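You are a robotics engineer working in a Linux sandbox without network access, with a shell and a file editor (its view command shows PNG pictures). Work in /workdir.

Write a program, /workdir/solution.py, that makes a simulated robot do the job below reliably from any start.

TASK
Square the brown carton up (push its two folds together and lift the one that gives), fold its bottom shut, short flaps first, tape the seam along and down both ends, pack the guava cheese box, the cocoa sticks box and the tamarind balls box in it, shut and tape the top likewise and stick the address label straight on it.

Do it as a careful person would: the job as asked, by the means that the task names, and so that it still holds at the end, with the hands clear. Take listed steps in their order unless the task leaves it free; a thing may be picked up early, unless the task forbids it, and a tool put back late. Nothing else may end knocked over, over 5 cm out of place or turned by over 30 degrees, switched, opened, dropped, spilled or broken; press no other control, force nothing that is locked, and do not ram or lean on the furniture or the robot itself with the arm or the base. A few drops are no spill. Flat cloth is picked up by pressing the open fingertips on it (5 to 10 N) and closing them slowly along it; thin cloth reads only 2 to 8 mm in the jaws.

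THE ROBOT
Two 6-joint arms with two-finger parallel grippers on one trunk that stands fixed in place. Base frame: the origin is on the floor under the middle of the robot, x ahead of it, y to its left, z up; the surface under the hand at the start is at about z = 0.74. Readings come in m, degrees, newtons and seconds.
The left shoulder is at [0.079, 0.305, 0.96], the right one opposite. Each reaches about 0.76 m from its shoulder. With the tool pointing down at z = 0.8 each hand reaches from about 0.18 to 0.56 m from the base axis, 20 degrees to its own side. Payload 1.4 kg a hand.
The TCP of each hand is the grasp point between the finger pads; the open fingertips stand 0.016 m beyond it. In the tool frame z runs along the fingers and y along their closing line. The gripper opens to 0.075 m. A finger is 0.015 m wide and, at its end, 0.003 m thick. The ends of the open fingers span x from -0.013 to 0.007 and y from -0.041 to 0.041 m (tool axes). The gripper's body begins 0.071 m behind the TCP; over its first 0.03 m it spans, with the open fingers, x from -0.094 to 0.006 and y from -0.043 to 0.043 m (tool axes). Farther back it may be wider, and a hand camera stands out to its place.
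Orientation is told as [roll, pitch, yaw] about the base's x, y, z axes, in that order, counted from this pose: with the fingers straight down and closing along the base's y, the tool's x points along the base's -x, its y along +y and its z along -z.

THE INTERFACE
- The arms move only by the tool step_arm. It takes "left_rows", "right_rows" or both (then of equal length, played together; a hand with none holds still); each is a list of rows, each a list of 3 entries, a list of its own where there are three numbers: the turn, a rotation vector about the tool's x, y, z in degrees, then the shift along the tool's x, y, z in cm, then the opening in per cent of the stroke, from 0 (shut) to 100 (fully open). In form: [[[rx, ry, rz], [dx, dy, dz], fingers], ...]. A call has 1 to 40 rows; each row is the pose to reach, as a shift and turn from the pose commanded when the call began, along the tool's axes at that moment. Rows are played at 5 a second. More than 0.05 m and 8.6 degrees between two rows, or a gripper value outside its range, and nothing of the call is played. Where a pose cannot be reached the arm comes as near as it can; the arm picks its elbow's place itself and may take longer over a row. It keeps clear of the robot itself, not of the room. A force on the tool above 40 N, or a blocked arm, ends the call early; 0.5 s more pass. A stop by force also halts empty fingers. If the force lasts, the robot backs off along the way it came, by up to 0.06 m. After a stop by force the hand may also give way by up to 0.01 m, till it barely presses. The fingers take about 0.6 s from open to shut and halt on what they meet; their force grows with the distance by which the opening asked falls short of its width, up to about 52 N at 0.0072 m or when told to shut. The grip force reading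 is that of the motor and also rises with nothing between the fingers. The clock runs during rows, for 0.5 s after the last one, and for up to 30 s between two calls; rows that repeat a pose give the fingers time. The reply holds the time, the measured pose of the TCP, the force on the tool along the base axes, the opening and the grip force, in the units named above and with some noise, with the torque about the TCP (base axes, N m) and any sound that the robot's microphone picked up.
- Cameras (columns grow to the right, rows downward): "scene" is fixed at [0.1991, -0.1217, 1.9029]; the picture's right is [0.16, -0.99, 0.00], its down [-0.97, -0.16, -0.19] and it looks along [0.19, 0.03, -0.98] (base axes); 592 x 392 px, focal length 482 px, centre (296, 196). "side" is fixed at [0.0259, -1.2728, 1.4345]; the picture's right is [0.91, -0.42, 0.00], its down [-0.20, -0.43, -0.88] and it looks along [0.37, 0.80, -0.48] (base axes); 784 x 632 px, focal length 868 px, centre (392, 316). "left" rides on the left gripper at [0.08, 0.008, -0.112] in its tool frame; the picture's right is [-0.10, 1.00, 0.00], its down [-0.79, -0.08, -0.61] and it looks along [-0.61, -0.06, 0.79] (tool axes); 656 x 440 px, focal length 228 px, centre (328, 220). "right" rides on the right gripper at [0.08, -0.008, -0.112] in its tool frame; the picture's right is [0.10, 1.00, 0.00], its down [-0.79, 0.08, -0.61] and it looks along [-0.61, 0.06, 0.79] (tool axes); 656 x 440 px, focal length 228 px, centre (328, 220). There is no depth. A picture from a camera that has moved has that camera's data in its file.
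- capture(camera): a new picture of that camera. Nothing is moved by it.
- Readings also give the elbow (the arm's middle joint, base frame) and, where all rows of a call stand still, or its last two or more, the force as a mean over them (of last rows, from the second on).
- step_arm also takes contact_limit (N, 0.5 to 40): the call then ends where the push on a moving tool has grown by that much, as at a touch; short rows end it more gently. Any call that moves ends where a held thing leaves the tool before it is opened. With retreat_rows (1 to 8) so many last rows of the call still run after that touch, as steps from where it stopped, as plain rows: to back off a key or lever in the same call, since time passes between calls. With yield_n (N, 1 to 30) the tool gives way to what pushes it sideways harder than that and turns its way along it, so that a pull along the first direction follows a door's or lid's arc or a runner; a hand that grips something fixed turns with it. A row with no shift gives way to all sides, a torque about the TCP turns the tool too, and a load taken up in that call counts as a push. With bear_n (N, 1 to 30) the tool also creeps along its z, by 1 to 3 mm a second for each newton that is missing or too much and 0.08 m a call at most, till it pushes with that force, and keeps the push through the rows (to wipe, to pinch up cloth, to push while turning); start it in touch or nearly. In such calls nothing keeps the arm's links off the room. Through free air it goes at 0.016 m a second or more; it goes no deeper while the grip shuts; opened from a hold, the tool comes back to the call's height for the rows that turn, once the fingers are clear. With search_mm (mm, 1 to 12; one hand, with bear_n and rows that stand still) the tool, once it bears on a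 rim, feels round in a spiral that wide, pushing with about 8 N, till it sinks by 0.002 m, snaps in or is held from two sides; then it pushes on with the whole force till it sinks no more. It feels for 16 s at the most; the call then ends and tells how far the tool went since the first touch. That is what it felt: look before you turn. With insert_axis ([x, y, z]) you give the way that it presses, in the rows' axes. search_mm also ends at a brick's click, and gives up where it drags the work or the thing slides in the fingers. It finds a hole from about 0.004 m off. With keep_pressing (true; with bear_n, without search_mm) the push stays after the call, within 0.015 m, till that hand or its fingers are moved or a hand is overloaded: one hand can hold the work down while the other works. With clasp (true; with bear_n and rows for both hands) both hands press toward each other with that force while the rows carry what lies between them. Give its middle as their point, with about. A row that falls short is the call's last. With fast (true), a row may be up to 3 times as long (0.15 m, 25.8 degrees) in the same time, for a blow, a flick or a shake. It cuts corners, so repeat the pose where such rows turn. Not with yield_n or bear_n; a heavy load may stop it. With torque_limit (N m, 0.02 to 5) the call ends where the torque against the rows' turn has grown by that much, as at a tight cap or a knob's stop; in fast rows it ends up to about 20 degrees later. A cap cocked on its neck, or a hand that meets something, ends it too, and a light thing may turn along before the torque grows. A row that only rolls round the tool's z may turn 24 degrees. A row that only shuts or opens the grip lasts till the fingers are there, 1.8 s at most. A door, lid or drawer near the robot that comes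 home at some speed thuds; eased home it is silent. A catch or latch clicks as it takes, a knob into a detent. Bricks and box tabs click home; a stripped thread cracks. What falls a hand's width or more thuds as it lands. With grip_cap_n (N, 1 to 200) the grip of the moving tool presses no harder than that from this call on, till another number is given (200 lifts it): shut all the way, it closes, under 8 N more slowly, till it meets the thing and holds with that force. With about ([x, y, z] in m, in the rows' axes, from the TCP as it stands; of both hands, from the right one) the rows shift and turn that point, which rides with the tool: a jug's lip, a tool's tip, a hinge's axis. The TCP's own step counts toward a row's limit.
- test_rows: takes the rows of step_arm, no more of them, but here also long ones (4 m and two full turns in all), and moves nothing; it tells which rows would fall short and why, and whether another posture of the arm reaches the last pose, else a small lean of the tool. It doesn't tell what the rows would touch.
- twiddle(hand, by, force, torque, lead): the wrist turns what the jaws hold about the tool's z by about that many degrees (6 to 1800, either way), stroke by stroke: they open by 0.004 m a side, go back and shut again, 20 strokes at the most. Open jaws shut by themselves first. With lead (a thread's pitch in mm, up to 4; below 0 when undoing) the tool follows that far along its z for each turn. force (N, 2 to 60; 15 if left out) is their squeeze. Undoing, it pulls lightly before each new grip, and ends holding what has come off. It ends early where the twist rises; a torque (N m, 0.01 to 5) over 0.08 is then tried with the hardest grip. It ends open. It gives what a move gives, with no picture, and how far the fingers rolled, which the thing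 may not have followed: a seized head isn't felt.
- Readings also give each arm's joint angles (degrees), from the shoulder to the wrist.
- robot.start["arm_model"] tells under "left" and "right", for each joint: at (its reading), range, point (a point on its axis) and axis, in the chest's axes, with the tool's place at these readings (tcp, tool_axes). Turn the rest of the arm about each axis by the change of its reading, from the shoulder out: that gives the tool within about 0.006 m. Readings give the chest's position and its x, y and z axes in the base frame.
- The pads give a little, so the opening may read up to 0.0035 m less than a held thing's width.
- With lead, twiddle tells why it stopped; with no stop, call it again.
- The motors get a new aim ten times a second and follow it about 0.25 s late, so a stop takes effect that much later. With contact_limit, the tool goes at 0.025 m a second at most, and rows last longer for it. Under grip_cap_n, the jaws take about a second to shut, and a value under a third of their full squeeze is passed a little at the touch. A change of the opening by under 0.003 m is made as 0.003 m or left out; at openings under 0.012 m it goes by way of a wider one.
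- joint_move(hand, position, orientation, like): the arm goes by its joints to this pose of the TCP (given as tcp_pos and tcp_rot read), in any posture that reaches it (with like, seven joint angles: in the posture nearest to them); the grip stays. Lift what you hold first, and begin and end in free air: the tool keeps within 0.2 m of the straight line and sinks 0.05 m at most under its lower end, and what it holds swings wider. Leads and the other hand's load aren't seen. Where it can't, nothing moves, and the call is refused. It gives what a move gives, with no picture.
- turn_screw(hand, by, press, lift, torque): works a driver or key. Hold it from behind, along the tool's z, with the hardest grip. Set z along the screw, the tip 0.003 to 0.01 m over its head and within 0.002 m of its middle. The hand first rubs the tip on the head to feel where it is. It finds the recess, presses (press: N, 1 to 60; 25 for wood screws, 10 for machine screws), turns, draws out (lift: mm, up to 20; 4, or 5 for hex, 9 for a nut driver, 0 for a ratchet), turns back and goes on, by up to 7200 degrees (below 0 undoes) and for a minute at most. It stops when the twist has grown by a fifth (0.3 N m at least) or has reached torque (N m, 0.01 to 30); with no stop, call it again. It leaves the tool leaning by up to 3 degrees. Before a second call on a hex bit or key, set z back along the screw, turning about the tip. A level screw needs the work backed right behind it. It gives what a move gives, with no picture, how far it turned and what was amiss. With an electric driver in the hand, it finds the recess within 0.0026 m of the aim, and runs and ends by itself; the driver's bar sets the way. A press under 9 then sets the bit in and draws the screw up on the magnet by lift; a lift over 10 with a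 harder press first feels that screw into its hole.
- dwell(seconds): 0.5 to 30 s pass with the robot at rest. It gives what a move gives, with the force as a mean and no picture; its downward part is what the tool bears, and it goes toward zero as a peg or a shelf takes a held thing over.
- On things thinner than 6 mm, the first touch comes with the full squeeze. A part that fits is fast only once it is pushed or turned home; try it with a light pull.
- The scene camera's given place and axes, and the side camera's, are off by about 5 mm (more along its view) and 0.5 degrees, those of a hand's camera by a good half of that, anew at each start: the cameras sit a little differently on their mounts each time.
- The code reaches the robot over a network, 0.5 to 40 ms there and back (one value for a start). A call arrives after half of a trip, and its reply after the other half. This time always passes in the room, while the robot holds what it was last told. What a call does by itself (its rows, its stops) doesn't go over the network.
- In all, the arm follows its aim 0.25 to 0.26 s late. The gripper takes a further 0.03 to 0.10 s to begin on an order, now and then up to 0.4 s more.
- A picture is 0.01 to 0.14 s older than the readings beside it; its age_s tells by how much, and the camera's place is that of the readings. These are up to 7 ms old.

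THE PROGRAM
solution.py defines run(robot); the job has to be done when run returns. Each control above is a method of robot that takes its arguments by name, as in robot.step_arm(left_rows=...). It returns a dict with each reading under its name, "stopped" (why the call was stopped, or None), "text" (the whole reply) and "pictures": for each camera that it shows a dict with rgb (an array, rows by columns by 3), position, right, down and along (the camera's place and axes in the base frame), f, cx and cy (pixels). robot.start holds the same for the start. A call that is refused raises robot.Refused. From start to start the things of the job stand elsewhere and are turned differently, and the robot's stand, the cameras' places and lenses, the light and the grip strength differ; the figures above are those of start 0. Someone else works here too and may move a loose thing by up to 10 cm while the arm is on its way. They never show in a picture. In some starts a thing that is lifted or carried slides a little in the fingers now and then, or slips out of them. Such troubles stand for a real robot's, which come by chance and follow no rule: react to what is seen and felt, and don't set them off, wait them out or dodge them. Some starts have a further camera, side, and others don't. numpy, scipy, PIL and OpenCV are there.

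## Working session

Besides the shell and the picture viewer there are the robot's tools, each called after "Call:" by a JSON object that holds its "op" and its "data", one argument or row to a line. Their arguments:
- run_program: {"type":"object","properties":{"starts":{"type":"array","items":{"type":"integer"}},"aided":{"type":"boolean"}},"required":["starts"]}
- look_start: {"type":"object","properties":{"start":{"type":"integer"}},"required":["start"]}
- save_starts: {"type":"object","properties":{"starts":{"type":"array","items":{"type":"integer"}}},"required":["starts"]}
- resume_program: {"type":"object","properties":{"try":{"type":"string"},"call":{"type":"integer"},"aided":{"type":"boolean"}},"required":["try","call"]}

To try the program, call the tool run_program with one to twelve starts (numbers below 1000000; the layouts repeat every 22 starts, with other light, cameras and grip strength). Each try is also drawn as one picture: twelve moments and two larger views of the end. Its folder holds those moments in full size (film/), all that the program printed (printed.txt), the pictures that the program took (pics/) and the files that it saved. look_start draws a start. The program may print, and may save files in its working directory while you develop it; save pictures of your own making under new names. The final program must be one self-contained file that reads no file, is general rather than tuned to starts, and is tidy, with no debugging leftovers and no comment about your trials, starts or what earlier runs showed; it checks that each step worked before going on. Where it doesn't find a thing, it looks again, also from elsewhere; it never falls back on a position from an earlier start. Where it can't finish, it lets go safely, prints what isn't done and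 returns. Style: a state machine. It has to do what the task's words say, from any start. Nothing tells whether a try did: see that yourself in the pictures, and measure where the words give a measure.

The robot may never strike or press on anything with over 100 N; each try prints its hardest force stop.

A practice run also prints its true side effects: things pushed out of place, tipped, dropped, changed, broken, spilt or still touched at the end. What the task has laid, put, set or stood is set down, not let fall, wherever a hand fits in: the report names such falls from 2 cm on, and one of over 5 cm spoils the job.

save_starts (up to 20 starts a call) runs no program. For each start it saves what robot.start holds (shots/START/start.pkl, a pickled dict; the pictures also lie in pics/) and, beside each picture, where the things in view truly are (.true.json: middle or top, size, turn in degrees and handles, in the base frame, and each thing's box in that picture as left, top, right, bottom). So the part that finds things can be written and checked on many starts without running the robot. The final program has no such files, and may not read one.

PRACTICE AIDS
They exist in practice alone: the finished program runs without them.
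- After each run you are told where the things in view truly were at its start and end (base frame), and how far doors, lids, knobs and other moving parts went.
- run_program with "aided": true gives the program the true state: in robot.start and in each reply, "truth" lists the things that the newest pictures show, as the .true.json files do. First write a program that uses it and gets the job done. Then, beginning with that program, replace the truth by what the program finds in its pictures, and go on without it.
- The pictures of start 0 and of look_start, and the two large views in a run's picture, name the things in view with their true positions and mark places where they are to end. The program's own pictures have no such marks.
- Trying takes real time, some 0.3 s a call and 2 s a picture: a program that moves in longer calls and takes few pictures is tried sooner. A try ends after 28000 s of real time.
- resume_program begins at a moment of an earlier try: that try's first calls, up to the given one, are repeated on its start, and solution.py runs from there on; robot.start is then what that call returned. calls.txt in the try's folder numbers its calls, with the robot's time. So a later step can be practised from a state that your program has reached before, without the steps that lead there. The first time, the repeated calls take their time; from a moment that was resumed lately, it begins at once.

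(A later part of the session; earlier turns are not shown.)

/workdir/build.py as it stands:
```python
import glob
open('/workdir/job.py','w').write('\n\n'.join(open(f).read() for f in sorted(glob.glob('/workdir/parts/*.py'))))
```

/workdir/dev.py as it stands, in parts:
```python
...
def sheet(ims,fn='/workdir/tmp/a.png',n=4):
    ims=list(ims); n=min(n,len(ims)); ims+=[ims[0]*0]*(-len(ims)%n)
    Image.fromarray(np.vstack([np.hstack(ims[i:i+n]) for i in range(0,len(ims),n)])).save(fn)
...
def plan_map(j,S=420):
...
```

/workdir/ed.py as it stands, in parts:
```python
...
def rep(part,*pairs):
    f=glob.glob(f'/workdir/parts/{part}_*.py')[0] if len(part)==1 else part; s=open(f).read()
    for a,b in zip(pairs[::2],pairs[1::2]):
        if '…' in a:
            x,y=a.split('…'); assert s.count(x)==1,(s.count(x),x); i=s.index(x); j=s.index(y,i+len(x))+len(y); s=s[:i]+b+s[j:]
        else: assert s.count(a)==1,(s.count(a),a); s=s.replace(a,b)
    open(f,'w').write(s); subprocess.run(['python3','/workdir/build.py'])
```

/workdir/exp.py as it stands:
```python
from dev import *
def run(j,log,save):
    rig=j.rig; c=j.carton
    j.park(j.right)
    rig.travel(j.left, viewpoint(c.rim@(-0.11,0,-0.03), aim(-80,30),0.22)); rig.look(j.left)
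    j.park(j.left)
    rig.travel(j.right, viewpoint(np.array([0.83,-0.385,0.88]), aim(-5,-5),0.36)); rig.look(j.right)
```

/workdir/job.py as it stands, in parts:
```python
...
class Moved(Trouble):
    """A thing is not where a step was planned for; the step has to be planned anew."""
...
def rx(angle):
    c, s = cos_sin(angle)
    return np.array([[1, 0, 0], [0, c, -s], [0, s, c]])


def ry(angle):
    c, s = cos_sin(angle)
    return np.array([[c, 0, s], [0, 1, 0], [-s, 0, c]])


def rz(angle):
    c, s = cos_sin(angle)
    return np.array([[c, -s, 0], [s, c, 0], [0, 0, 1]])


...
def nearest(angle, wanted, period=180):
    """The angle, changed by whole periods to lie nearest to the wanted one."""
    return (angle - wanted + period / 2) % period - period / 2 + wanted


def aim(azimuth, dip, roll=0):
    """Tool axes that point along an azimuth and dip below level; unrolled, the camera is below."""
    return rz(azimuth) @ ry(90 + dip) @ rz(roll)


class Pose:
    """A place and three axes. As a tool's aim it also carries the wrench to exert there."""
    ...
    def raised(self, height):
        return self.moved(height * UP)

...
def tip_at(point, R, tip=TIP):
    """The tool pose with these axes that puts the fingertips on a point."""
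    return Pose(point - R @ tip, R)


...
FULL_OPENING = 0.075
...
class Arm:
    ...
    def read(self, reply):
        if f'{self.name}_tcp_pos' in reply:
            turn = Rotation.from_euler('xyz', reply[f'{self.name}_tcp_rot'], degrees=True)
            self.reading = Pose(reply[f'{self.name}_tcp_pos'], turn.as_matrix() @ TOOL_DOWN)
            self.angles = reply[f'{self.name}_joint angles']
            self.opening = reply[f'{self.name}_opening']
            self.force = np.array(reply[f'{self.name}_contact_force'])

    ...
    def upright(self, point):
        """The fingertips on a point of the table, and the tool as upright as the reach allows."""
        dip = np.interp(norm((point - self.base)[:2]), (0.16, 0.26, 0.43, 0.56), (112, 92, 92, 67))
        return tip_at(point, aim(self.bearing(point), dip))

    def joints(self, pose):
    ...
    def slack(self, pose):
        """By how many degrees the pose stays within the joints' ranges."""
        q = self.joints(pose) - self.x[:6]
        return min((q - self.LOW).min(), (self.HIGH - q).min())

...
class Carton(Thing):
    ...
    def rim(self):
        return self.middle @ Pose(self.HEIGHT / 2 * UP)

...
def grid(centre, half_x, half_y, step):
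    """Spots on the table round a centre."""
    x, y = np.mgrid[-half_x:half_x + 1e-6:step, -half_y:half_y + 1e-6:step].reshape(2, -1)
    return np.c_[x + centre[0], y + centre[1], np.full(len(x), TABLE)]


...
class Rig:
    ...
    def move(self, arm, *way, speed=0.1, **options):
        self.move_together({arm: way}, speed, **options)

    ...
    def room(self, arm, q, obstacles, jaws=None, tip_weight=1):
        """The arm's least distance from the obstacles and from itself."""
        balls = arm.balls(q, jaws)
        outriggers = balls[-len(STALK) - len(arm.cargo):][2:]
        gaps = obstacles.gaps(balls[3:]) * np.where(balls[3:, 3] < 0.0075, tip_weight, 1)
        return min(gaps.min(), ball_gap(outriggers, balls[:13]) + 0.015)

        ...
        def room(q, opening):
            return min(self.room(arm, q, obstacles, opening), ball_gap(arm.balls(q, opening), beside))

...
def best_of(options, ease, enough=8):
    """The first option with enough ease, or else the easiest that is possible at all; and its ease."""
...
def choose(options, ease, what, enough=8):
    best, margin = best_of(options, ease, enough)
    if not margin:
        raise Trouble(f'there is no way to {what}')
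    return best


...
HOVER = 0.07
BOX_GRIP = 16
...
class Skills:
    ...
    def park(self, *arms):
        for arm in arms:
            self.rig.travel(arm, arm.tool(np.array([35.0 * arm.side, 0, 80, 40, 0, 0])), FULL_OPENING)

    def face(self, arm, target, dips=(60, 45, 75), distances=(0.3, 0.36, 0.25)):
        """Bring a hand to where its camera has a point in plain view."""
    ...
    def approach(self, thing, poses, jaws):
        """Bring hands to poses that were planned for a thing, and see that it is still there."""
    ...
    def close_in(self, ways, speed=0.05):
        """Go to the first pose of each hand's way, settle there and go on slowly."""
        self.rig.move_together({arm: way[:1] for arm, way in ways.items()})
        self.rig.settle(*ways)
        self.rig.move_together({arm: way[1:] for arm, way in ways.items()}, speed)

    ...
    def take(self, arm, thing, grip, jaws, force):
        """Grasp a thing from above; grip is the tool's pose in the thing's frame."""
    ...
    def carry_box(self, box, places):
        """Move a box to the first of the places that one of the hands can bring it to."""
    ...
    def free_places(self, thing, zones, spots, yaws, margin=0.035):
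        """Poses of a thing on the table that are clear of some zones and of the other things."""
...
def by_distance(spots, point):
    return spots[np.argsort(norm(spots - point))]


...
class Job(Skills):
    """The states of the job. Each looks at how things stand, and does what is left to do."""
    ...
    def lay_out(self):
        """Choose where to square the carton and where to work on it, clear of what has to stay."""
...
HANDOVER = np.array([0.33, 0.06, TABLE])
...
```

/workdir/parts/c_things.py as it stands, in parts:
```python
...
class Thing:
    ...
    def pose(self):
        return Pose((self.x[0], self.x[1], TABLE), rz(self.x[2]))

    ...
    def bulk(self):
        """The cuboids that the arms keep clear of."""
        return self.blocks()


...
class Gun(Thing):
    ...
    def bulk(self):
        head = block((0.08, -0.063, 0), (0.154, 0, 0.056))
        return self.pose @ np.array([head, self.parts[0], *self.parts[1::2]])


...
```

```bash
cd /workdir; cat parts/a_geometry.py parts/b_arm.py parts/e_world.py
```

```text
"""Make up a brown carton, pack three boxes in it, tape it shut and label it.

The job is a state machine (class Job). Things are found by fitting their outlines to the
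pictures; the same fit calibrates the arms and the cameras. Lengths are in metres, angles in
degrees and forces in newtons.
"""
import collections
import copy
import functools
import heapq
import itertools
import math

import cv2
import numpy as np
from scipy.spatial.transform import Rotation

TABLE = 0.74
UP = np.array([0.0, 0.0, 1.0])
TIP = np.array([0.0, 0.0, 0.016])
TOOL_DOWN = np.diag([-1.0, 1.0, -1.0])
RANDOM = np.random.default_rng(0)


class Trouble(Exception):
    """A step did not work; it may be tried again."""


class Moved(Trouble):
    """A thing is not where a step was planned for; the step has to be planned anew."""


# ------------------------------------------------------------------------------ geometry

def cos_sin(angle):
    return math.cos(math.radians(angle)), math.sin(math.radians(angle))


def rx(angle):
    c, s = cos_sin(angle)
    return np.array([[1, 0, 0], [0, c, -s], [0, s, c]])


def ry(angle):
    c, s = cos_sin(angle)
    return np.array([[c, 0, s], [0, 1, 0], [-s, 0, c]])


def rz(angle):
    c, s = cos_sin(angle)
    return np.array([[c, -s, 0], [s, c, 0], [0, 0, 1]])


def norm(vectors):
    return np.linalg.norm(vectors, axis=-1)


def unit(vectors):
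    return np.asarray(vectors) / norm(vectors)[..., None]


def heading(vector):
    return math.degrees(math.atan2(vector[1], vector[0]))


def nearest(angle, wanted, period=180):
    """The angle, changed by whole periods to lie nearest to the wanted one."""
    return (angle - wanted + period / 2) % period - period / 2 + wanted


def aim(azimuth, dip, roll=0):
    """Tool axes that point along an azimuth and dip below level; unrolled, the camera is below."""
    return rz(azimuth) @ ry(90 + dip) @ rz(roll)


class Pose:
    """A place and three axes. As a tool's aim it also carries the wrench to exert there."""

    def __init__(self, p=(0, 0, 0), R=np.eye(3), wrench=np.zeros(6)):
        self.p, self.R, self.wrench = np.asarray(p, float), R, wrench

    def __matmul__(self, other):
        if isinstance(other, Pose):
            return Pose(self.p + self.R @ other.p, self.R @ other.R)
        return np.asarray(other, float) @ self.R.T + self.p

    @property
    def yaw(self):
        return heading(self.R[:, 0])

    def inverse(self):
        return Pose(-self.R.T @ self.p, self.R.T)

    def moved(self, shift):
        return Pose(self.p + shift, self.R)

    def raised(self, height):
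        return self.moved(height * UP)

    def backed(self, distance):
        return self.moved(-distance * self.R[:, 2])

    def turned(self, R):
        return Pose(self.p, self.R @ R)

    def pressing(self, force, at=TIP):
        return Pose(self.p, self.R, np.r_[force, np.cross(self.R @ at, force)])

    def turn_to(self, other):
        return Rotation.from_matrix(self.R.T @ other.R).as_rotvec(degrees=True)

    def toward(self, other, share):
        return Pose(self.p + (other.p - self.p) * share,
                    self.R @ rotation(self.turn_to(other) * share),
                    self.wrench + (other.wrench - self.wrench) * share)


def rotation(vector):
    return cv2.Rodrigues(np.radians(vector))[0]


def tip_at(point, R, tip=TIP):
    """The tool pose with these axes that puts the fingertips on a point."""
    return Pose(point - R @ tip, R)


CUBE = np.array(list(itertools.product((0.0, 1.0), repeat=3)))


def block(low, high):
    """The eight corners of a cuboid."""
    return low + CUBE * np.subtract(high, low)


def beads(first, last, radius, count):
    """A row of balls, each as x, y, z and radius."""
    return np.c_[np.linspace(first, last, count), np.full(count, radius)]


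def lattice(low, high, step=0.025):
    """Points that fill a cuboid, as balls of no size."""
    axes = [np.linspace(a, b, math.ceil((b - a) / step) + 1) for a, b in zip(low, high)]
    return np.array(list(itertools.product(*axes, [0])))


def placed(pose, balls):
    return np.c_[pose @ balls[:, :3], balls[:, 3]]


def ball_gap(some, others):
    return (norm(some[:, None, :3] - others[:, :3]) - some[:, None, 3] - others[:, 3]).min()


class Solids:
    """Cuboids to keep clear of."""

    def __init__(self, blocks):
        blocks = np.asarray(blocks)
        edges = blocks[:, [4, 2, 1]] - blocks[:, :1]
        self.axes, self.half = unit(edges), norm(edges) / 2
        self.origin = np.einsum('bij,bj->bi', self.axes, blocks.mean(1))

    def gaps(self, balls):
        local = (balls[:, :3] @ self.axes.reshape(-1, 3).T).reshape(len(balls), -1, 3)
        beyond = np.abs(local - self.origin) - self.half
        distance = norm(np.maximum(beyond, 0)) + np.minimum(beyond.max(2), 0)
        return distance.min(1) - balls[:, 3]

    def gap(self, balls):
        return self.gaps(balls).min()
# ------------------------------------------------------------------------------ the arms

FULL_OPENING = 0.075
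FINGER = np.vstack([[(0, .002, .012, .004), (-.002, .003, 0, .007), (-.004, .005, -.016, .009),
                     (-.024, .005, -.018, .008)],
                    beads((-.006, .011, -.036), (-.04, .011, -.038), .012, 3),
                    beads((-.005, .014, -.056), (-.084, .014, -.058), .012, 4)])
PALM = np.vstack([beads((-.008, y, -.08), (-.08, y, -.08), .014, 4) for y in (-.03, 0, .03)]
                 + [beads((-.044, 0, -.11), (-.044, 0, -.175), .033, 3), [(-.08, 0, -.1, .018)]])
CAMERA = np.array([0.08, 0.0, -0.112])
STALK = np.vstack([beads((0, 0, -.126), (.06, 0, -.123), .009, 5), [(.088, 0, -.122, .021)]])


class Arm:
    """One arm: its kinematics, its calibration and its last readings.

    Joints are yaw, shoulder, elbow, wrist pitch, wrist swing and roll. The calibration x holds
    the six joints' offsets, the shift and the tilt of the arm's foot, and the shift and the turn
    of the camera on its mount.
    """

    UPPER, FORE, WRIST, HAND, OFFSET, BEND = 0.264, 0.2522, 0.074, 0.1663, 0.0439, 13.76
    LOW = np.array([-148.0, -88, 24, -88, -88, -118])
    HIGH = np.array([148.0, 118, 175, 88, 88, 118])
    SERVO_GIVE = np.array([0.2, 0.2, 0.2, 4.2, 4.2, 4.2])
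    GEAR_GIVE = np.array([0.04, 0.04, 0.04, 0.4, 0.4, 0.4])
    GEAR_PLAY = np.array([0, 0, 0, 0.12, 0.12, 0.12])
    LINK_WEIGHTS = np.array([13.7, 9.8, 4.4, 3.9, 5.9])

    def __init__(self, name):
        self.name = name
        self.side = 1 if name == 'left' else -1
        self.base = np.array([0.06, 0.3 * self.side, 0.96])
        self.x = np.zeros(17)
        self.sigma = np.array([0.4, 0.4, 0.4, 0.8, 1.2, 3.0] + [0.003] * 3 + [0.3, 0.8]
                              + [0.003, 0.003, 0.006] + [0.3] * 3)
        self.trim = np.zeros(6)
        self.jaws = FULL_OPENING
        self.load = self.grip = None
        self.reading = self.angles = self.opening = self.force = None
        self.goal = self.sent = None
        self.in_step = False

    def read(self, reply):
        if f'{self.name}_tcp_pos' in reply:
            turn = Rotation.from_euler('xyz', reply[f'{self.name}_tcp_rot'], degrees=True)
            self.reading = Pose(reply[f'{self.name}_tcp_pos'], turn.as_matrix() @ TOOL_DOWN)
            self.angles = reply[f'{self.name}_joint angles']
            self.opening = reply[f'{self.name}_opening']
            self.force = np.array(reply[f'{self.name}_contact_force'])

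    @property
    def cargo(self):
        """The bulk of the thing held, as balls in the tool's frame."""
        return placed(self.grip.inverse(), self.load.balls) if self.load else np.zeros((0, 4))

    def bearing(self, point):
        return heading(point - self.base)

    def upright(self, point):
        """The fingertips on a point of the table, and the tool as upright as the reach allows."""
        dip = np.interp(norm((point - self.base)[:2]), (0.16, 0.26, 0.43, 0.56), (112, 92, 92, 67))
        return tip_at(point, aim(self.bearing(point), dip))

    def joints(self, pose):
        wrist = pose @ (-self.OFFSET, 0, -self.HAND) - self.base
        yaw = heading(wrist)
        R = rz(-yaw) @ pose.R
        pitch = nearest(heading((R[2, 2], R[0, 2])), 120, 360)
        swing = math.degrees(math.asin(np.clip(R[1, 2], -1, 1)))
        roll = heading((ry(pitch) @ rx(-swing)).T @ R[:, 0])
        c, s = cos_sin(pitch)
        out, up = math.hypot(*wrist[:2]) - 0.02 - self.WRIST * s, wrist[2] - self.WRIST * c
        stretch = (out ** 2 + up ** 2 - self.UPPER ** 2 - self.FORE ** 2) / (2 * self.UPPER * self.FORE)
        bend = math.degrees(math.acos(np.clip(stretch, -1, 1)))
        c, s = cos_sin(bend)
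        shoulder = heading((up, out)) - heading((self.UPPER + self.FORE * c, self.FORE * s))
        elbow = bend + self.BEND
        return np.array([yaw, shoulder, elbow, pitch - shoulder - elbow, swing, roll])

    def slack(self, pose):
        """By how many degrees the pose stays within the joints' ranges."""
        q = self.joints(pose) - self.x[:6]
        return min((q - self.LOW).min(), (self.HIGH - q).min())

    def chain(self, q):
        """The places of shoulder, elbow and both wrist joints, the wrist's axes and the tool."""
        plane = rz(q[0])
        wrist_axes = plane @ ry(q[1] + q[2] + q[3])
        shoulder = self.base + 0.02 * plane[:, 0]
        elbow = shoulder + self.UPPER * plane @ ry(q[1])[:, 2]
        wrist = elbow + self.FORE * plane @ ry(q[1] + q[2] - self.BEND)[:, 2]
        knuckle = wrist + self.WRIST * wrist_axes[:, 2]
        R = wrist_axes @ rx(-q[4]) @ rz(q[5])
        tool = Pose(knuckle + R @ (self.OFFSET, 0, self.HAND), R)
        return shoulder, elbow, wrist, knuckle, wrist_axes, tool

    def tool(self, q):
        return self.chain(q)[-1]

    def torques(self, q, wrench):
        """The joint torques that bear the links, and those that bear the cargo and the wrench."""
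        shoulder, elbow, wrist, knuckle, wrist_axes, tool = self.chain(q)
        axes = np.array([UP] + [wrist_axes[:, 1]] * 3 + [-wrist_axes[:, 0], tool.R[:, 2]])
        pivots = np.array([self.base, shoulder, elbow, wrist, knuckle, knuckle])
        middles = np.array([(shoulder + elbow) / 2, (elbow + wrist) / 2, (wrist + knuckle) / 2,
                            knuckle + 0.02 * axes[5], knuckle + 0.08 * axes[5]])
        rise = np.cross(axes[:, None], middles - pivots[:, None])[..., 2]
        loads = np.cross(axes, tool.p - pivots) @ wrench[:3] + axes @ wrench[3:]
        if self.load:
            loads += self.load.weight * np.cross(axes, tool @ self.cargo[:, :3].mean(0) - pivots)[:, 2]
        return np.triu(rise, -1) @ self.LINK_WEIGHTS, loads

    def misreading(self, q, wrench):
        """True joint angles less read ones."""
        torque = sum(self.torques(q, wrench))
        return self.x[:6] - self.GEAR_GIVE * torque - self.GEAR_PLAY * np.tanh(torque / 0.05)

    @property
    def footing(self):
        """What takes a pose of the arm as drawn to that of the arm as mounted."""
        return Pose(self.base + self.x[6:9], rx(self.x[9]) @ ry(self.x[10])) @ Pose(-self.base)

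    def order(self, pose):
        """The pose to command so that the tool truly comes to this one and exerts its wrench."""
        q = self.joints(self.footing.inverse() @ pose)
        give = self.SERVO_GIVE * self.torques(q, pose.wrench)[1]
        return self.tool(q - self.misreading(q, pose.wrench) + give + self.trim)

    @property
    def pose(self):
        """Where the tool truly is."""
        q = self.joints(self.reading)
        return self.footing @ self.tool(q + self.misreading(q, self.goal.wrench))

    def balls(self, q, jaws=None):
        """The arm's bulk: upper arm (6 balls), forearm (6), wrist (4), hand, camera and cargo."""
        shoulder, elbow, wrist, knuckle, wrist_axes, tool = self.chain(q)
        finger = FINGER + (0, (self.jaws if jaws is None else jaws) / 2, 0, 0)
        hand = np.vstack([PALM, finger, finger * (1, -1, 1, 1), STALK, self.cargo])
        hump = elbow - 0.06 * rz(q[0]) @ ry(q[1] + q[2])[:, 0]
        motor = -wrist_axes[:, 0]
        return np.vstack([beads(shoulder, elbow, 0.045, 6),
                          beads(hump, (5 * wrist + hump) / 6, 0.053, 6),
                          beads(wrist, (wrist + knuckle) / 2, 0.04, 2),
                          beads(knuckle + 0.045 * motor, knuckle + 0.072 * motor, 0.035, 2),
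                          placed(tool, hand)])
# ------------------------------------------------------------------------------ the world

class World:
    """What is known of the table and of the things on it."""

    def __init__(self):
        self.carton, self.gun, self.label = Carton(), Gun(), Label()
        self.feeder = Box('label feeder', {'grey': 1, 'white': 0.8, 'blue': 0.8}, (0.102, 0.116, 0.073))
        self.boxes = [Box('guava cheese box', {'pink': 1, 'red': 0.8, 'white': 0}, (0.095, 0.048, 0.032), 1.7),
                      Box('cocoa sticks box', {'orange': 1, 'card': 0.5, 'white': 0}, (0.11, 0.044, 0.036), 1.2),
                      Box('tamarind balls box', {'green': 1, 'white': 0}, (0.075, 0.05, 0.038), 0.9)]
        self.things = [self.carton, self.gun, self.feeder, *self.boxes]
        self.top = None
        self.leaflet = block((0.58, -0.7, TABLE), (0.9, 0.1, TABLE + 0.3))

    def obstacles(self, but=(), floor=TABLE):
        """The table, the robot's own stand, the leaflet and the things."""
        fixtures = [block((0.1, -1, 0.5), (1.3, 0.6, floor)), block((-0.2, -0.42, 0.84), (0.15, 0.42, 0.89)),
                    self.leaflet]
        bulks = [thing.bulk() for thing in self.things + [self.label] if thing.on_table and thing not in but]
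        return Solids(np.concatenate([fixtures] + bulks))

    def depth_on_top(self, points):
        """How far points lie inside the table top's edges."""
        return (self.top.half[0] - np.abs(points @ self.top.axes[0].T - self.top.origin[0]))[..., :2].min(-1)

    def find_table(self, views):
        """Find the table's top, and the leaflet that leans back from its foot on it."""
        spots = grid((0.55, -0.2), 0.5, 0.75, 0.005).reshape(201, -1, 3)
        def seen(colour):
            return np.array([look_up(view.shows(colour) * (1 - view.robot), view.project(spots)[0])
                             * (norm(spots - view.pose.p) < 2.2 * (view.pose.p[2] - TABLE))
                             for view in views])
        green = seen('table').any(0)
        (x, y), size, yaw = cv2.minAreaRect(spots[largest_patch(green)][:, :2].astype(np.float32))
        half = np.r_[size, 0.01] / 2
        self.top = Solids([Pose((x, y, TABLE), rz(yaw)) @ block(-half, half)])
        sheet = spots[largest_patch(seen('white').any(0) & ~green & (self.depth_on_top(spots) > 0))]
        yaw = max(range(-40, 41), key=lambda a: ((sheet - sheet.mean(0)) @ rz(a))[:, 0].min())
        local = sheet @ rz(yaw)
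        foot = local[local[:, 0] < local[:, 0].min() + 0.03]
        self.leaflet = (Pose(rz(yaw) @ (foot[:, 0].min(), 0, TABLE), rz(yaw) @ ry(15))
                        @ block((0, foot[:, 1].min() - 0.01, 0), (0.15, foot[:, 1].max() + 0.01, 0.31)))

    def evidence(self, thing, views):
        beneath = self.feeder if thing is self.label else None
        others = [other for other in self.things if other.on_table and other not in (thing, beneath)]
        return {(thing, view): view.evidence(thing, others) for view in views}

    def locate(self, thing, views):
        """Fit a thing to the pictures: at its last place, near it, or else anywhere on the table."""
        evidence, before = self.evidence(thing, views), thing.x.copy()
        spots = grid((0.48, -0.2), 0.32, 0.6, 0.01)
        spots = spots[self.depth_on_top(spots) > 0.02]
        spots = spots[Solids([self.leaflet]).gaps(np.c_[spots + 0.02 * UP, 0 * spots[:, 0]]) > 0.01]
        searches = [(grid(before, 0, 0, 1), before[2:3]),
                    (grid(before, 0.04, 0.04, 0.005), before[2] + np.arange(-16, 17, 4)),
                    (spots, np.arange(0, thing.period, 7.5))]
        best, to_beat = before, 0.4
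        for spots, yaws in searches if thing.on_table else searches[2:]:
            if to_beat < 0.85:
                search(thing, evidence, spots, yaws)
                fit({thing: thing.x.copy()}, evidence, (12, 8, 6, 4, 3, 3, 2, 2))
                if is_there(thing, evidence) and outline_match(evidence) >= to_beat:
                    best, to_beat = thing.x.copy(), outline_match(evidence) + 0.08
        thing.x = best
        thing.x[2] = nearest(best[2], before[2], thing.period)
        thing.on_table |= best is not before
        return best is not before

    def fit_shape(self, views):
        """Fit the angles of the carton's walls and flaps, too; this takes views from several sides."""
        carton = self.carton
        carton.sigma[3:] = 3
        fit({carton: carton.x.copy()}, self.evidence(carton, views), (8, 6, 4, 3, 3, 2, 2))
        carton.sigma[3:] = 0

    def locate_label(self, views):
        """The label lies in the middle of the feeder's front edge; find which edge that is."""
        evidence = self.evidence(self.label, views)
        sides = [self.feeder.pose.turned(rz(90 * k)) @ Pose((-0.043, 0, 0)) for k in range(4)]
        points = inner_points(self.label)
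        self.label.put(sides[agreement(evidence, np.array([side @ points for side in sides])).mean(1).argmax()])
        self.feeder.x[2] = self.label.x[2]
        fit({self.label: self.label.x.copy()}, evidence, (8, 6, 4, 3, 2, 2))
        self.label.on_table = agreement(evidence, self.label.pose @ points[None]).mean() > 0.3
        return self.label.on_table

    def orient_flat_carton(self, views):
        """Its outline is the same both ways round; the dark slits between the flaps are not."""
        def darkness(turn):
            line = np.array([(-0.035, y, 0.01) for y in (-0.11, -0.09, -0.07, 0.07, 0.09, 0.11)])
            across = line[:, None] + np.linspace(-0.012, 0.012, 17)[:, None] * (1, 0, 0)
            total = 0
            for view in views:
                pixels = view.project(self.carton.pose.turned(rz(turn)) @ across)[0]
                shade = look_up(view.rgb[..., 0].astype(np.float32), pixels)
                shade = shade[look_up(view.shows('card'), pixels).mean(1) > 0.75]
                total += (1 - shade.min(1) / np.median(shade, 1)).sum()
            return total

        self.carton.x[2] = nearest(self.carton.x[2] + max((0, 180), key=darkness), -90, 360)

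    def calibrate(self, views, things, reaches, extra_terms):
        """Fit the things, the arms and the cameras to the pictures, all at once."""
        priors = {view.owner: 0 * view.owner.x for view in views}
        priors.update({thing: thing.x.copy() for thing in things})
        evidence = {}
        for thing in things:
            evidence.update(self.evidence(thing, views))
        fit(priors, evidence, reaches, extra_terms)
        for view in views:
            view.mask_robot()


def largest_patch(mask):
    count, labels, stats, _ = cv2.connectedComponentsWithStats(
        cv2.morphologyEx(mask.astype(np.uint8), cv2.MORPH_OPEN, np.ones((2, 2))))
    if count < 2:
        raise Trouble('the table is not in view')
    return labels == 1 + stats[1:, cv2.CC_STAT_AREA].argmax()
```

```bash
cd /workdir; cat harness.py dry.py; cat R D G; cat ed.py
```

```text
"""Dev wrapper: runs job.STATES with logging, overlays, pickles and resume."""
import os,sys,glob,pickle,traceback,time,json
from dev import *
CFG=json.load(open('/workdir/cfg.json'))
def log(*a):
    with open('log.txt','a') as f: print(*a,file=f)
class Spy:
    def __init__(s,robot): s.r=robot; s.start=robot.start; s.Refused=robot.Refused; s.n=0; s.t=robot.start['time']; s.truth={}; s.fresh=set()
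    def __getattr__(s,name):
        def f(**kw):
            try: r=getattr(s.r,name)(**kw)
            except s.Refused as e: log('   REFUSED',name,e); raise
            s.n+=1; s.t=r.get('time',s.t)
            if name!='capture': s.fresh=set()
            else:
                for t in r.get('truth') or []: k=t['name'].replace('brown carton ',''); s.truth[k]=t; s.fresh.add(k)
            h=[l for l in r['text'].splitlines() if l.startswith('heard')]
            if r.get('stopped') or h not in ([],['heard: rip']) or 'out of reach' in r['text']: log(f'   [{s.n}]',r.get('stopped') or '',*h,*[l[:200] for l in r['text'].splitlines() if 'out of reach' in l])
            return r
        return f
def carton_truth(spy):
    t={k:v for k,v in spy.truth.items() if k in spy.fresh}; g=lambda n:t.get(n,{}).get('now',np.nan); c=t.get('brown carton',{})
    P=[(np.array(t[a]['pivot'])+t[b]['pivot'])/2 for a,b in(('front top flap','back bottom flap'),('back top flap','front bottom flap'),('left top flap','right bottom flap'),('right top flap','left bottom flap')) if a in t and b in t]
    f=lambda l:' '.join(f'{v:.0f}' for v in l)
    return f"mid {np.mean(P,0) if P else None} yaw {c.get('yaw')} wall {g('left wall'):.1f} botLFRB {f([g(x+' bottom flap') for x in('left','front','right','back')])} top {f([g(x+' top flap') for x in('left','front','right','back')])}"
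def instrument(spy):
    os.makedirs('im',exist_ok=True); os.makedirs('st',exist_ok=True)
    locate=World.locate
    def loc(w,thing,views,*a,**k):
        before=thing.x.copy()
        if len(views)<=3 and CFG.get('keep',1): pickle.dump((w,thing,views,spy.truth),open(f'im/{spy.n:04d}.pkl','wb'))
        ok=locate(w,thing,views,*a,**k)
        if len(views)>3 and ok: return ok
        tr=''
        if thing is w.carton: tr=carton_truth(spy)
        elif thing in true_xy(spy.truth,w): tr=true_xy(spy.truth,w)[thing]
        ag=outline_match(w.evidence(thing,views))
        if len(views)>1 or not ok: log(f'  [{spy.n}] {thing.name[:5]} {"" if ok else "LOST"} {ag:.2f}',thing.x[:2],f'{thing.x[2]:.1f}','|',tr)
        if 1<len(views)<=3: sheet([overlay(v,[thing],at=thing.blocks().mean((0,1)),half=0.22 if thing in(w.carton,w.gun) else 0.12,px=300) for v in views],f'im/{spy.n:04d}.png')
        return ok
    World.locate=loc; fs=World.fit_shape
    def fit_shape(w,views):
        r=fs(w,views); log(f'      shape {outline_match(w.evidence(w.carton,views)):.2f}',w.carton.x[:2],' '.join(f'{v:.0f}' for v in w.carton.x[2:])); return r
    World.fit_shape=fit_shape
    def peek(j,tag='',cams=('side','scene')):
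        ims=[]
        for c in cams:
            if c in spy.start['pictures'] or c!='side' or getattr(j,'has_side',0):
                p=spy.capture(camera=c)['pictures'][c]; v=View(p,{'left':j.left,'right':j.right}.get(c) or Mount(),j.rig.arms,{})
                ims.append(overlay(v,[],at=j.carton.middle.p+(0,0,0.03),half=0.24,px=300))
        sheet(ims,f'im/{spy.n:04d}p.png')
        log(f'  [{spy.n}] peek {tag}',carton_truth(spy),*[f'{a.name[0]} err {((a.pose@TIP-a.goal@TIP)*1e3).round()} F {a.force.round()}' for a in j.rig.arms])
    Job.peek=peek; job.log=log
    mt=Rig.move_together
    def stepwise(rig,ways,*a,**k):
        t=next(t for t in traceback.extract_stack()[::-1] if t.filename.endswith(('job.py','exp.py')) and t.name!='move'); n=len(next(iter(ways.values())))
        every=CFG.get('step',{}).get(t.name)
        if not every: return mt(rig,ways,*a,**k)
        for i in range(0,n,every):
            mt(rig,{arm:w[i:i+every] for arm,w in ways.items()},*a,**k); spy.job.peek(f'{t.name}:{t.lineno}/{min(i+every,n)}',CFG.get('cams',['side']))
    Rig.move_together=stepwise
def run(robot):
    spy=Spy(robot); instrument(spy); k=0
    if robot.start['time']>0:
        j,k,spy.n,spy.truth=pickle.load(open(CFG['resume'],'rb')); j.rig.robot=spy
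        k=[n for n,*_ in job.STATES].index(CFG.get('state') or k)
    else: j=Job(spy); j.has_side='side' in robot.start['pictures']
    fails=0; rounds=0; spy.job=j
    def save(name):
        j.rig.robot=None; pickle.dump((j,name,spy.n,spy.truth),open(f'st/{spy.n}.pkl','wb')); j.rig.robot=spy
    if CFG.get('exp'):
        import exp
        try: exp.run(j,log,save)
        except Exception: log(traceback.format_exc()[-600:])
        return save('survey the table')
    while k<len(job.STATES):
        name,f,*args=job.STATES[k]; save(name)
        if name==CFG.get('stop'): break
        log(f'[{spy.n}] t={spy.t:.0f} {name}')
        try: f(j,*args); k+=1; rounds=0
        except Moved as e:
            log('   again:',e); rounds+=1
            if rounds>5: break
        except Trouble as e:
            log('   TROUBLE:',e,[f'{t.name}:{t.lineno}' for t in traceback.extract_tb(e.__traceback__)[1:]]); fails+=1; j.peek('trouble')
            if fails>CFG.get('fails',0): break
            j.recover()
        except Exception: log(traceback.format_exc()); break
        if f is Job.survey: log('   ',errs(spy.truth,j.world))
    save(job.STATES[min(k,len(job.STATES)-1)][0]); log(f'[{spy.n}] t={spy.t:.0f} end')
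"""Kinematic dry run from a state pickle: python3 dry.py runs/X/st/N.pkl [first state] [stop]"""
import sys,traceback
from dev import *
def fake(j):
    rig=j.rig; worst={}
    def play(s,paths,**o):
        n=len(next(iter(paths.values()))); j.clock+=n/5+0.5; j.calls+=1
        where=next(f'{t.name}:{t.lineno}' for t in traceback.extract_stack()[::-1] if t.filename.endswith('job.py') and not hasattr(Rig,t.name) and t.name not in('close_in',))
        O=s.world.obstacles([j.carton],TABLE-0.005); C=Solids(j.carton.bulk())
        def note(k,v,lim):
            if v<lim: worst[where,k]=min(round(v,1),worst.get((where,k),99))
        for i in range(n):
            B={}
            for a in s.arms:
                if a in paths:
                    P,a.jaws=paths[a][i]; o_=a.order(P)
                    note(a.name+' step',min(50-1e3*norm(o_.p-a.sent.p),8.6-norm(a.sent.turn_to(o_))),0); a.goal=P; a.sent=o_; a.reading=a.order(P.moved(0))
                    q=a.joints(o_); note(a.name+' slack',min((q-a.LOW).min(),(a.HIGH-q).min()),1); note(a.name+' room',1e3*s.room(a,a.joints(P),O),-1.5 if not where.startswith('take') else -99)
                B[a]=a.balls(a.joints(a.goal))
            note('arms',1e3*ball_gap(*B.values()),5)
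        if where.startswith('roll'): s.heard.append('rip')
        if where.startswith('cut') and (a.goal@a.grip.inverse()).R[2,0]<-0.77: s.heard.append('snap')
        for a in paths: a.opening=a.jaws or j.fake_opening(a,where)
    Arm.pose=property(lambda a:a.goal.moved(0)); Rig.play=play; Rig.get_in_step=lambda s,a:None; Rig.look=lambda s,o:None; Job.peek=lambda *a,**k:None; job.log=lambda *a:None
    Skills.find=lambda s,t,*a:[]; Job.measure_corner=lambda s:[s.face(a,s.carton.base.p+0.07*UP) for a in rig.arms]
    j.fake_opening=lambda a,where:0.02 if a.load is j.gun else 0.045 if where.startswith('take') or a.load else 0.002
    j.clock=j.calls=0; j.notes=[]; ch=Skills.plan_haul
    def cho(*a):
        r=ch(*a)
        if r[0] and len(a[-1])>24: pl,l,h=r[0]; d=(h.start@h.pinch.pose).R[:,2]; j.notes.append(f"<{h.arm.name[0]} ti{h.tilt} dip{-np.degrees(np.arcsin(d[2])):.0f} e{h.ease:.0f},{r[1]:.0f} t{nearest(pl.yaw-j.bench.yaw,0,360):.0f} b{1e2*norm(pl.p-j.bench.p):.0f} l{l*100:.0f}>")
        return r
    Skills.plan_haul=cho
    return worst
def go(f,first=None,stop=None,verbose=True):
    j,name,n,T=pickle.load(open(f,'rb')); worst=fake(j); names=[s[0] for s in STATES]; out=[]
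    for name,fn,*args in STATES[names.index(first or name):]:
        if name==stop: break
        t=time.time(); c=j.clock
        try:
            for _ in range(6):
                try: fn(j,*args); break
                except Moved as e: pass
            else: raise Trouble('endless')
        except Trouble as e: out.append(f'  TROUBLE {name}: {e} {[(t.name,t.lineno) for t in traceback.extract_tb(e.__traceback__)[1:-1]]}'); break
        if verbose or time.time()-t>25: out.append(f'  {name}: cpu {time.time()-t:.0f} sim {j.clock-c:.0f}')
    print(f[-6:-4],*[f'{p.p[0]:.2f},{p.p[1]:.2f},{p.yaw:.0f}' for p in(j.bench,j.squaring_place) if p],f'{j.clock:.0f}s',*j.notes,*out,*[f'  {k} {v}' for k,v in worst.items()],sep='\n' if verbose else ' ')
    return j
if __name__=='__main__':
    fs=[a for a in sys.argv[1:] if a.endswith('.pkl')]
    for f in fs: go(f,*[a for a in sys.argv[1:] if a not in fs],verbose=len(fs)==1)
#!/bin/bash
# R try call [state] [stop] : set cfg for a resume
python3 -c "
import json,sys; a=sys.argv[1:]+['','']; json.dump({'resume':f'/workdir/runs/{a[0]}/st/{a[1]}.pkl','state':a[2],'stop':a[3],'exp':'$EXP','step':{k.split(':')[0]:int(k.split(':')[1]) for k in '$STEP'.split()},'cams':'${CAMS:-side}'.split()},open('/workdir/cfg.json','w'))" "$@"; ls /workdir/runs/$1/st/$2.pkl
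#!/bin/bash
# D [stop] : dry run of all layouts (env LAY)
for n in ${LAY:-$(seq -w 0 21)}; do echo $n; done | OMP_NUM_THREADS=1 OPENBLAS_NUM_THREADS=1 xargs -P2 -I{} python3 -c "import dry; dry.go('syn/{}.pkl','lay out the work','$1' or None,False)" 2>&1 | sort | tr -d "'" | cut -c1-${W:-260}
#!/bin/bash
# logs of the last run(s)
r=$(ls runs | tail -1 | cut -d_ -f1); for d in runs/${1:-$r}_*; do echo "== $d"; sed -E "s/ +/ /g; s/\[ /[/g; s/([0-9])\.([] ])/\1\2/g" $d/log.txt | cut -c1-${W:-200} | grep -v "${X:-zzzz}" | tail -${N:-60}; done
import glob,subprocess
def rep(part,*pairs):
    f=glob.glob(f'/workdir/parts/{part}_*.py')[0] if len(part)==1 else part; s=open(f).read()
    for a,b in zip(pairs[::2],pairs[1::2]):
        if '…' in a:
            x,y=a.split('…'); assert s.count(x)==1,(s.count(x),x); i=s.index(x); j=s.index(y,i+len(x))+len(y); s=s[:i]+b+s[j:]
        else: assert s.count(a)==1,(s.count(a),a); s=s.replace(a,b)
    open(f,'w').write(s); subprocess.run(['python3','/workdir/build.py'])
```

```bash
cd /workdir; cat > tmp/e.py <<'EOF'
from ed import rep
rep('c','''        return Pose(R=rz(turn)) @ Pose((-offset, 0, height), rx(cant) @ aim(0, 90 - lean))
''','''        return Pose(R=rz(turn)) @ Pose((0, 0, height), rx(cant) @ aim(0, 90 - lean))

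    def end_grip(self, turn):
        """A tool pose at one end, such that the other end hangs down when the tool is upright."""
        reach, height = self.size[0] - 0.02, self.size[2] - 0.014
        lean = math.degrees((self.HANG - height) / reach)
        return Pose(R=rz(turn)) @ tip_at((self.size[0] / 2 - reach, 0, height), aim(0, 90 - lean))
''',
'raised_for=0, offset=0.0','raised_for=0',
'''class Box(Thing):
''','''class Box(Thing):
    HANG = 0.036

''',
'''        self.weight = weight
''','''        self.weight, self.jaws = weight, width + 0.022
''')
rep('g','''        rig, obstacles, jaws = self.rig, self.world.obstacles(but=[box]), box.size[1] + 0.022''','''        rig, obstacles, jaws = self.rig, self.world.obstacles(but=[box]), box.jaws''')
rep('h','''    def look_over(self):''','''    # -------------------------------------------------------------------------- the boxes

    def packing_grip(self, box, place):
        """The grip by which the right hand can take a box from a place to pack it; and its ease."""
        obstacles = self.world.obstacles(but=[box])
        return best_of(map(box.end_grip, (0, 180)), lambda grip: self.rig.ease(
            self.right, [place @ grip, (place @ grip).raised(HOVER)], obstacles, box.jaws))

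    def set_aside(self, box, zones):
        """Move a box to a free place; if it can be done, to one from which it can be packed."""
        spots = by_distance(grid((0.35, 0.0), 0.2, 0.46, 0.02), HANDOVER)
        places = list(itertools.islice(self.free_places(box, zones, spots, range(-90, 270, 30)), 600))
        places.sort(key=lambda place: self.packing_grip(box, place)[1] < 8)
        self.carry_box(box, places)

    def pack(self, number):
        """Put a box in the carton: the first two at its ends, the third between them."""
        rig, carton, arm = self.rig, self.carton, self.right
        box, end = self.world.boxes[number], (1, -1, 0)[number]

        def way(last_lean):
            near, far = 0.036 * end, (0.0805 - box.size[1] / 2) * end
            return [tip_at(carton.rim @ (x, -0.034, z), carton.pose.R @ ry(-6 * end) @ aim(90, 90 - lean))
                    for x, z, lean in ((near, 0.125, 12), (near, 0.1, 10), (near, -0.007, 5), (far, -0.04, last_lean),
                                       (far, -0.06, last_lean))]

        if not arm.load:
            grip, ease = self.packing_grip(box, box.pose)
            if ease < 2:
                self.set_aside(box, carton.bulk())
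                raise Moved(f'the {box.name} has been brought within reach')
            self.park(self.left)
            self.take(arm, box, grip, box.jaws, BOX_GRIP)
            rig.move(arm, arm.goal.raised(HOVER))
        lean = choose((0, 3, 6), lambda lean: min(map(arm.slack, way(lean))), 'reach into the carton', 3)
        self.face(self.left, carton.rim.p, dips=(45, 35), distances=(0.36, 0.42, 0.3))
        self.approach(carton, {self.left: self.left.goal, arm: way(lean)[0]}, FULL_OPENING)
        poses = way(lean)
        self.close_in({arm: poses[1:]})
        arm.load = None
        rig.grip(arm, box.size[1] + 0.01)
        rig.move(arm, *poses[-2::-1])

    def look_over(self):''',
'''          ('look', Job.look_over)]''','''          ('pack the guava cheese box', Job.pack, 0),
          ('pack the cocoa sticks box', Job.pack, 1),
          ('pack the tamarind balls box', Job.pack, 2),
          ('look', Job.look_over),
          ('fold the top shut', Job.fold_flaps),
          ('tape the top', Job.tape),
          ('put the tape gun back', Job.put_gun_down)]''')
EOF
python3 - <<'EOF'
exec(open('/workdir/tmp/e.py').read())
EOF
cat dev.py | head -60; grep -n "size" parts/*.py | head -20
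```

```text
import sys,glob,pickle,os,time; sys.path.insert(0,'/workdir')
import job
from job import *
from PIL import Image
np.set_printoptions(suppress=True,linewidth=220,precision=3)
def overlay(v,things,scale=1,at=None,half=0.2,px=360):
    im=v.rgb.copy(); off=np.zeros(2)
    if at is not None:
        c,d=v.project(np.array(at,float)); r=min(v.focal*half/max(d,0.05),300); scale=px/(2*r); off=c-r
        im=cv2.warpAffine(im,np.c_[np.eye(2)*scale,-off*scale],(px,px),flags=cv2.INTER_CUBIC)
    for t in things:
        B=t.blocks() if hasattr(t,'blocks') else t; m=np.zeros(im.shape[:2],np.uint8)
        for p,d in zip(*v.project(B)):
            if d.min()>0.02: cv2.fillConvexPoly(m,cv2.convexHull((((p-off)*scale)*16).astype(np.int32)),1,shift=4)
        cv2.drawContours(im,cv2.findContours(m,cv2.RETR_LIST,cv2.CHAIN_APPROX_NONE)[0],-1,(0,255,255),1)
    return im
def sheet(ims,fn='/workdir/tmp/a.png',n=4):
    ims=list(ims); n=min(n,len(ims)); ims+=[ims[0]*0]*(-len(ims)%n)
    Image.fromarray(np.vstack([np.hstack(ims[i:i+n]) for i in range(0,len(ims),n)])).save(fn)
def true_xy(T,w):
    out={}
    for th,k in[(w.gun,'red tape gun'),(w.label,'address label'),(w.carton,'brown carton')]+[(b,b.name) for b in w.boxes]:
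        if k in T:
            t=T[k]; P=Pose(t['centre'],rz(t['yaw']))
            if th is w.carton: P=P@Pose((0.07,0,0))
            if th is w.label: P=P.turned(rz(90))
            out[th]=np.r_[P.p[:2],P.yaw]
    return out
def errs(T,w):
    return ' '.join(f"{th.name[:4]}({(th.x[0]-x[0])*1e3:.0f},{(th.x[1]-x[1])*1e3:.0f},{nearest(th.x[2]-x[2],0,180 if th in w.boxes else 360):.1f})" for th,x in true_xy(T,w).items())
def compliance(a,P,at=TIP):
    return np.array([(a.order(P.pressing(f,at))@at-a.order(P.pressing(-f,at))@at)/2*1e3 for f in np.eye(3)]).T
def plan_map(j,S=420):
    w=j.world; im=np.full((int(S*0.85),int(S*1.3),3),255,np.uint8)
    uv=lambda p:np.c_[(0.5-p[:,1])*S,(0.85-p[:,0])*S].astype(np.int32)
    def d(B,c):
        for b in B: cv2.polylines(im,[cv2.convexHull(uv(np.asarray(b)))],True,c,1)
    t=w.top; d([(block(-t.half[0],t.half[0])+t.origin[0])@t.axes[0]],(0,160,0)); d([w.leaflet],(0,0,0)); d(j.zones or [],(200,200,255)); d([block((-0.2,-0.42,0.84),(0.15,0.42,0.89))],(120,120,120))
    for th,c in zip(w.things+[w.label],((150,90,30),(255,0,0),(60,60,60),(255,100,160),(255,140,0),(0,160,0),(0,0,255))):
        if th.on_table: d(th.bulk(),c)
    return im
parts/a_geometry.py:141:    """Points that fill a cuboid, as balls of no size."""
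parts/c_things.py:35:    def __init__(self, name, colours, size, weight=0.0):
parts/c_things.py:36:        length, width, height = self.size = size
parts/c_things.py:50:        reach, height = self.size[0] - 0.02, self.size[2] - 0.014
parts/c_things.py:52:        return Pose(R=rz(turn)) @ tip_at((self.size[0] / 2 - reach, 0, height), aim(0, 90 - lean))
parts/c_things.py:186:        """A wall's frame (x inward, z along the tube) in the middle's, and its half sizes."""
parts/d_vision.py:29:        self.size = self.rgb.shape[:2]
parts/d_vision.py:67:        rows, columns = np.mgrid[:self.size[0]:4, :self.size[1]:4].reshape(2, -1)
parts/d_vision.py:74:            return np.full(self.size, COLOURS.index('blue'))
parts/d_vision.py:86:        self.robot = np.zeros(self.size, np.uint8)
parts/d_vision.py:97:        mask, edges = np.zeros(self.size, np.uint8), []
parts/d_vision.py:149:    if not pixels.size:
parts/e_world.py:35:        (x, y), size, yaw = cv2.minAreaRect(spots[largest_patch(green)][:, :2].astype(np.float32))
parts/e_world.py:36:        half = np.r_[size, 0.01] / 2
parts/h_job.py:458:            near, far = 0.036 * end, (0.0805 - box.size[1] / 2) * end
parts/h_job.py:477:        rig.grip(arm, box.size[1] + 0.01)
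```

```bash
cd /workdir; cat >> dev.py <<'EOF'
def load(f):
    """A state pickle, with the attributes that were added since."""
    j,*rest=pickle.load(open(f,'rb'))
    class R: start=pickle.load(open('/workdir/shots/0/start.pkl','rb'))
    n=Job(R)
    for a,b in zip(*[[k,k.rig,k.world,k.label,*k.rig.arms,*k.world.things] for k in(j,n)]):
        for key,v in vars(b).items(): vars(a).setdefault(key,v)
    return j,*rest
EOF
sed -i "s/pickle.load(open(CFG\['resume'\],'rb'))/load(CFG['resume'])/" harness.py; sed -i "s/j,name,n,T=pickle.load(open(f,'rb'))/j,name,n,T=load(f)/" dry.py
python3 dry.py runs/091_start0/st/410.pkl 'pack the guava cheese box'
```

```text
10
0.42,-0.13,-94
0.40,-0.10,-94
55s
  pack the guava cheese box: cpu 2 sim 55
  TROUBLE pack the cocoa sticks box: there is no way to move the cocoa sticks box [('pack', 1913), ('set_aside', 1897), ('carry_box', 1252)]
```

```bash
cd /workdir; cat > tmp/k1.py <<'EOF'
from dev import *
j,name,n,T=load('runs/091_start0/st/410.pkl'); rig=j.rig
box=j.world.boxes[1]; print(box.x); O=j.world.obstacles([box]); a=j.right
for turn in (0,180):
  for lean in (0,15,30,45,60):
    print(turn,lean,[ (cant,round(a.slack(box.pose@box.grip(turn,lean,cant))),round(a.slack((box.pose@box.grip(turn,lean,cant)).raised(HOVER))),round(1000*rig.room(a,a.joints(box.pose@box.grip(turn,lean,cant)),O,box.jaws,3))) for cant in (0,10,-10,20,-20,30,-30)])
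ims=[plan_map(j,330)]
for k in (4,11,15,18,21):
    jj=load(f'syn/{k:02d}.pkl')[0]; jj.lay_out(); ims.append(plan_map(jj,330))
sheet(ims,n=3)
for k in range(22):
    jj=load(f'syn/{k:02d}.pkl')[0]
    print(k,*[f'({b.x[0]:.2f},{b.x[1]:.2f},{nearest(b.x[2],0):.0f})' for b in jj.world.boxes], f'lab({jj.label.x[0]:.2f},{jj.label.x[1]:.2f},{jj.label.x[2]:.0f})')
EOF
PYTHONPATH=. python3 tmp/k1.py
```

```text
Traceback (most recent call last):
  File "/workdir/tmp/k1.py", line 1, in <module>
    from dev import *
  File "/workdir/dev.py", line 2, in <module>
    import job
  File "/workdir/job.py", line 14, in <module>
    import cv2
ModuleNotFoundError: No module named 'cv2'
```

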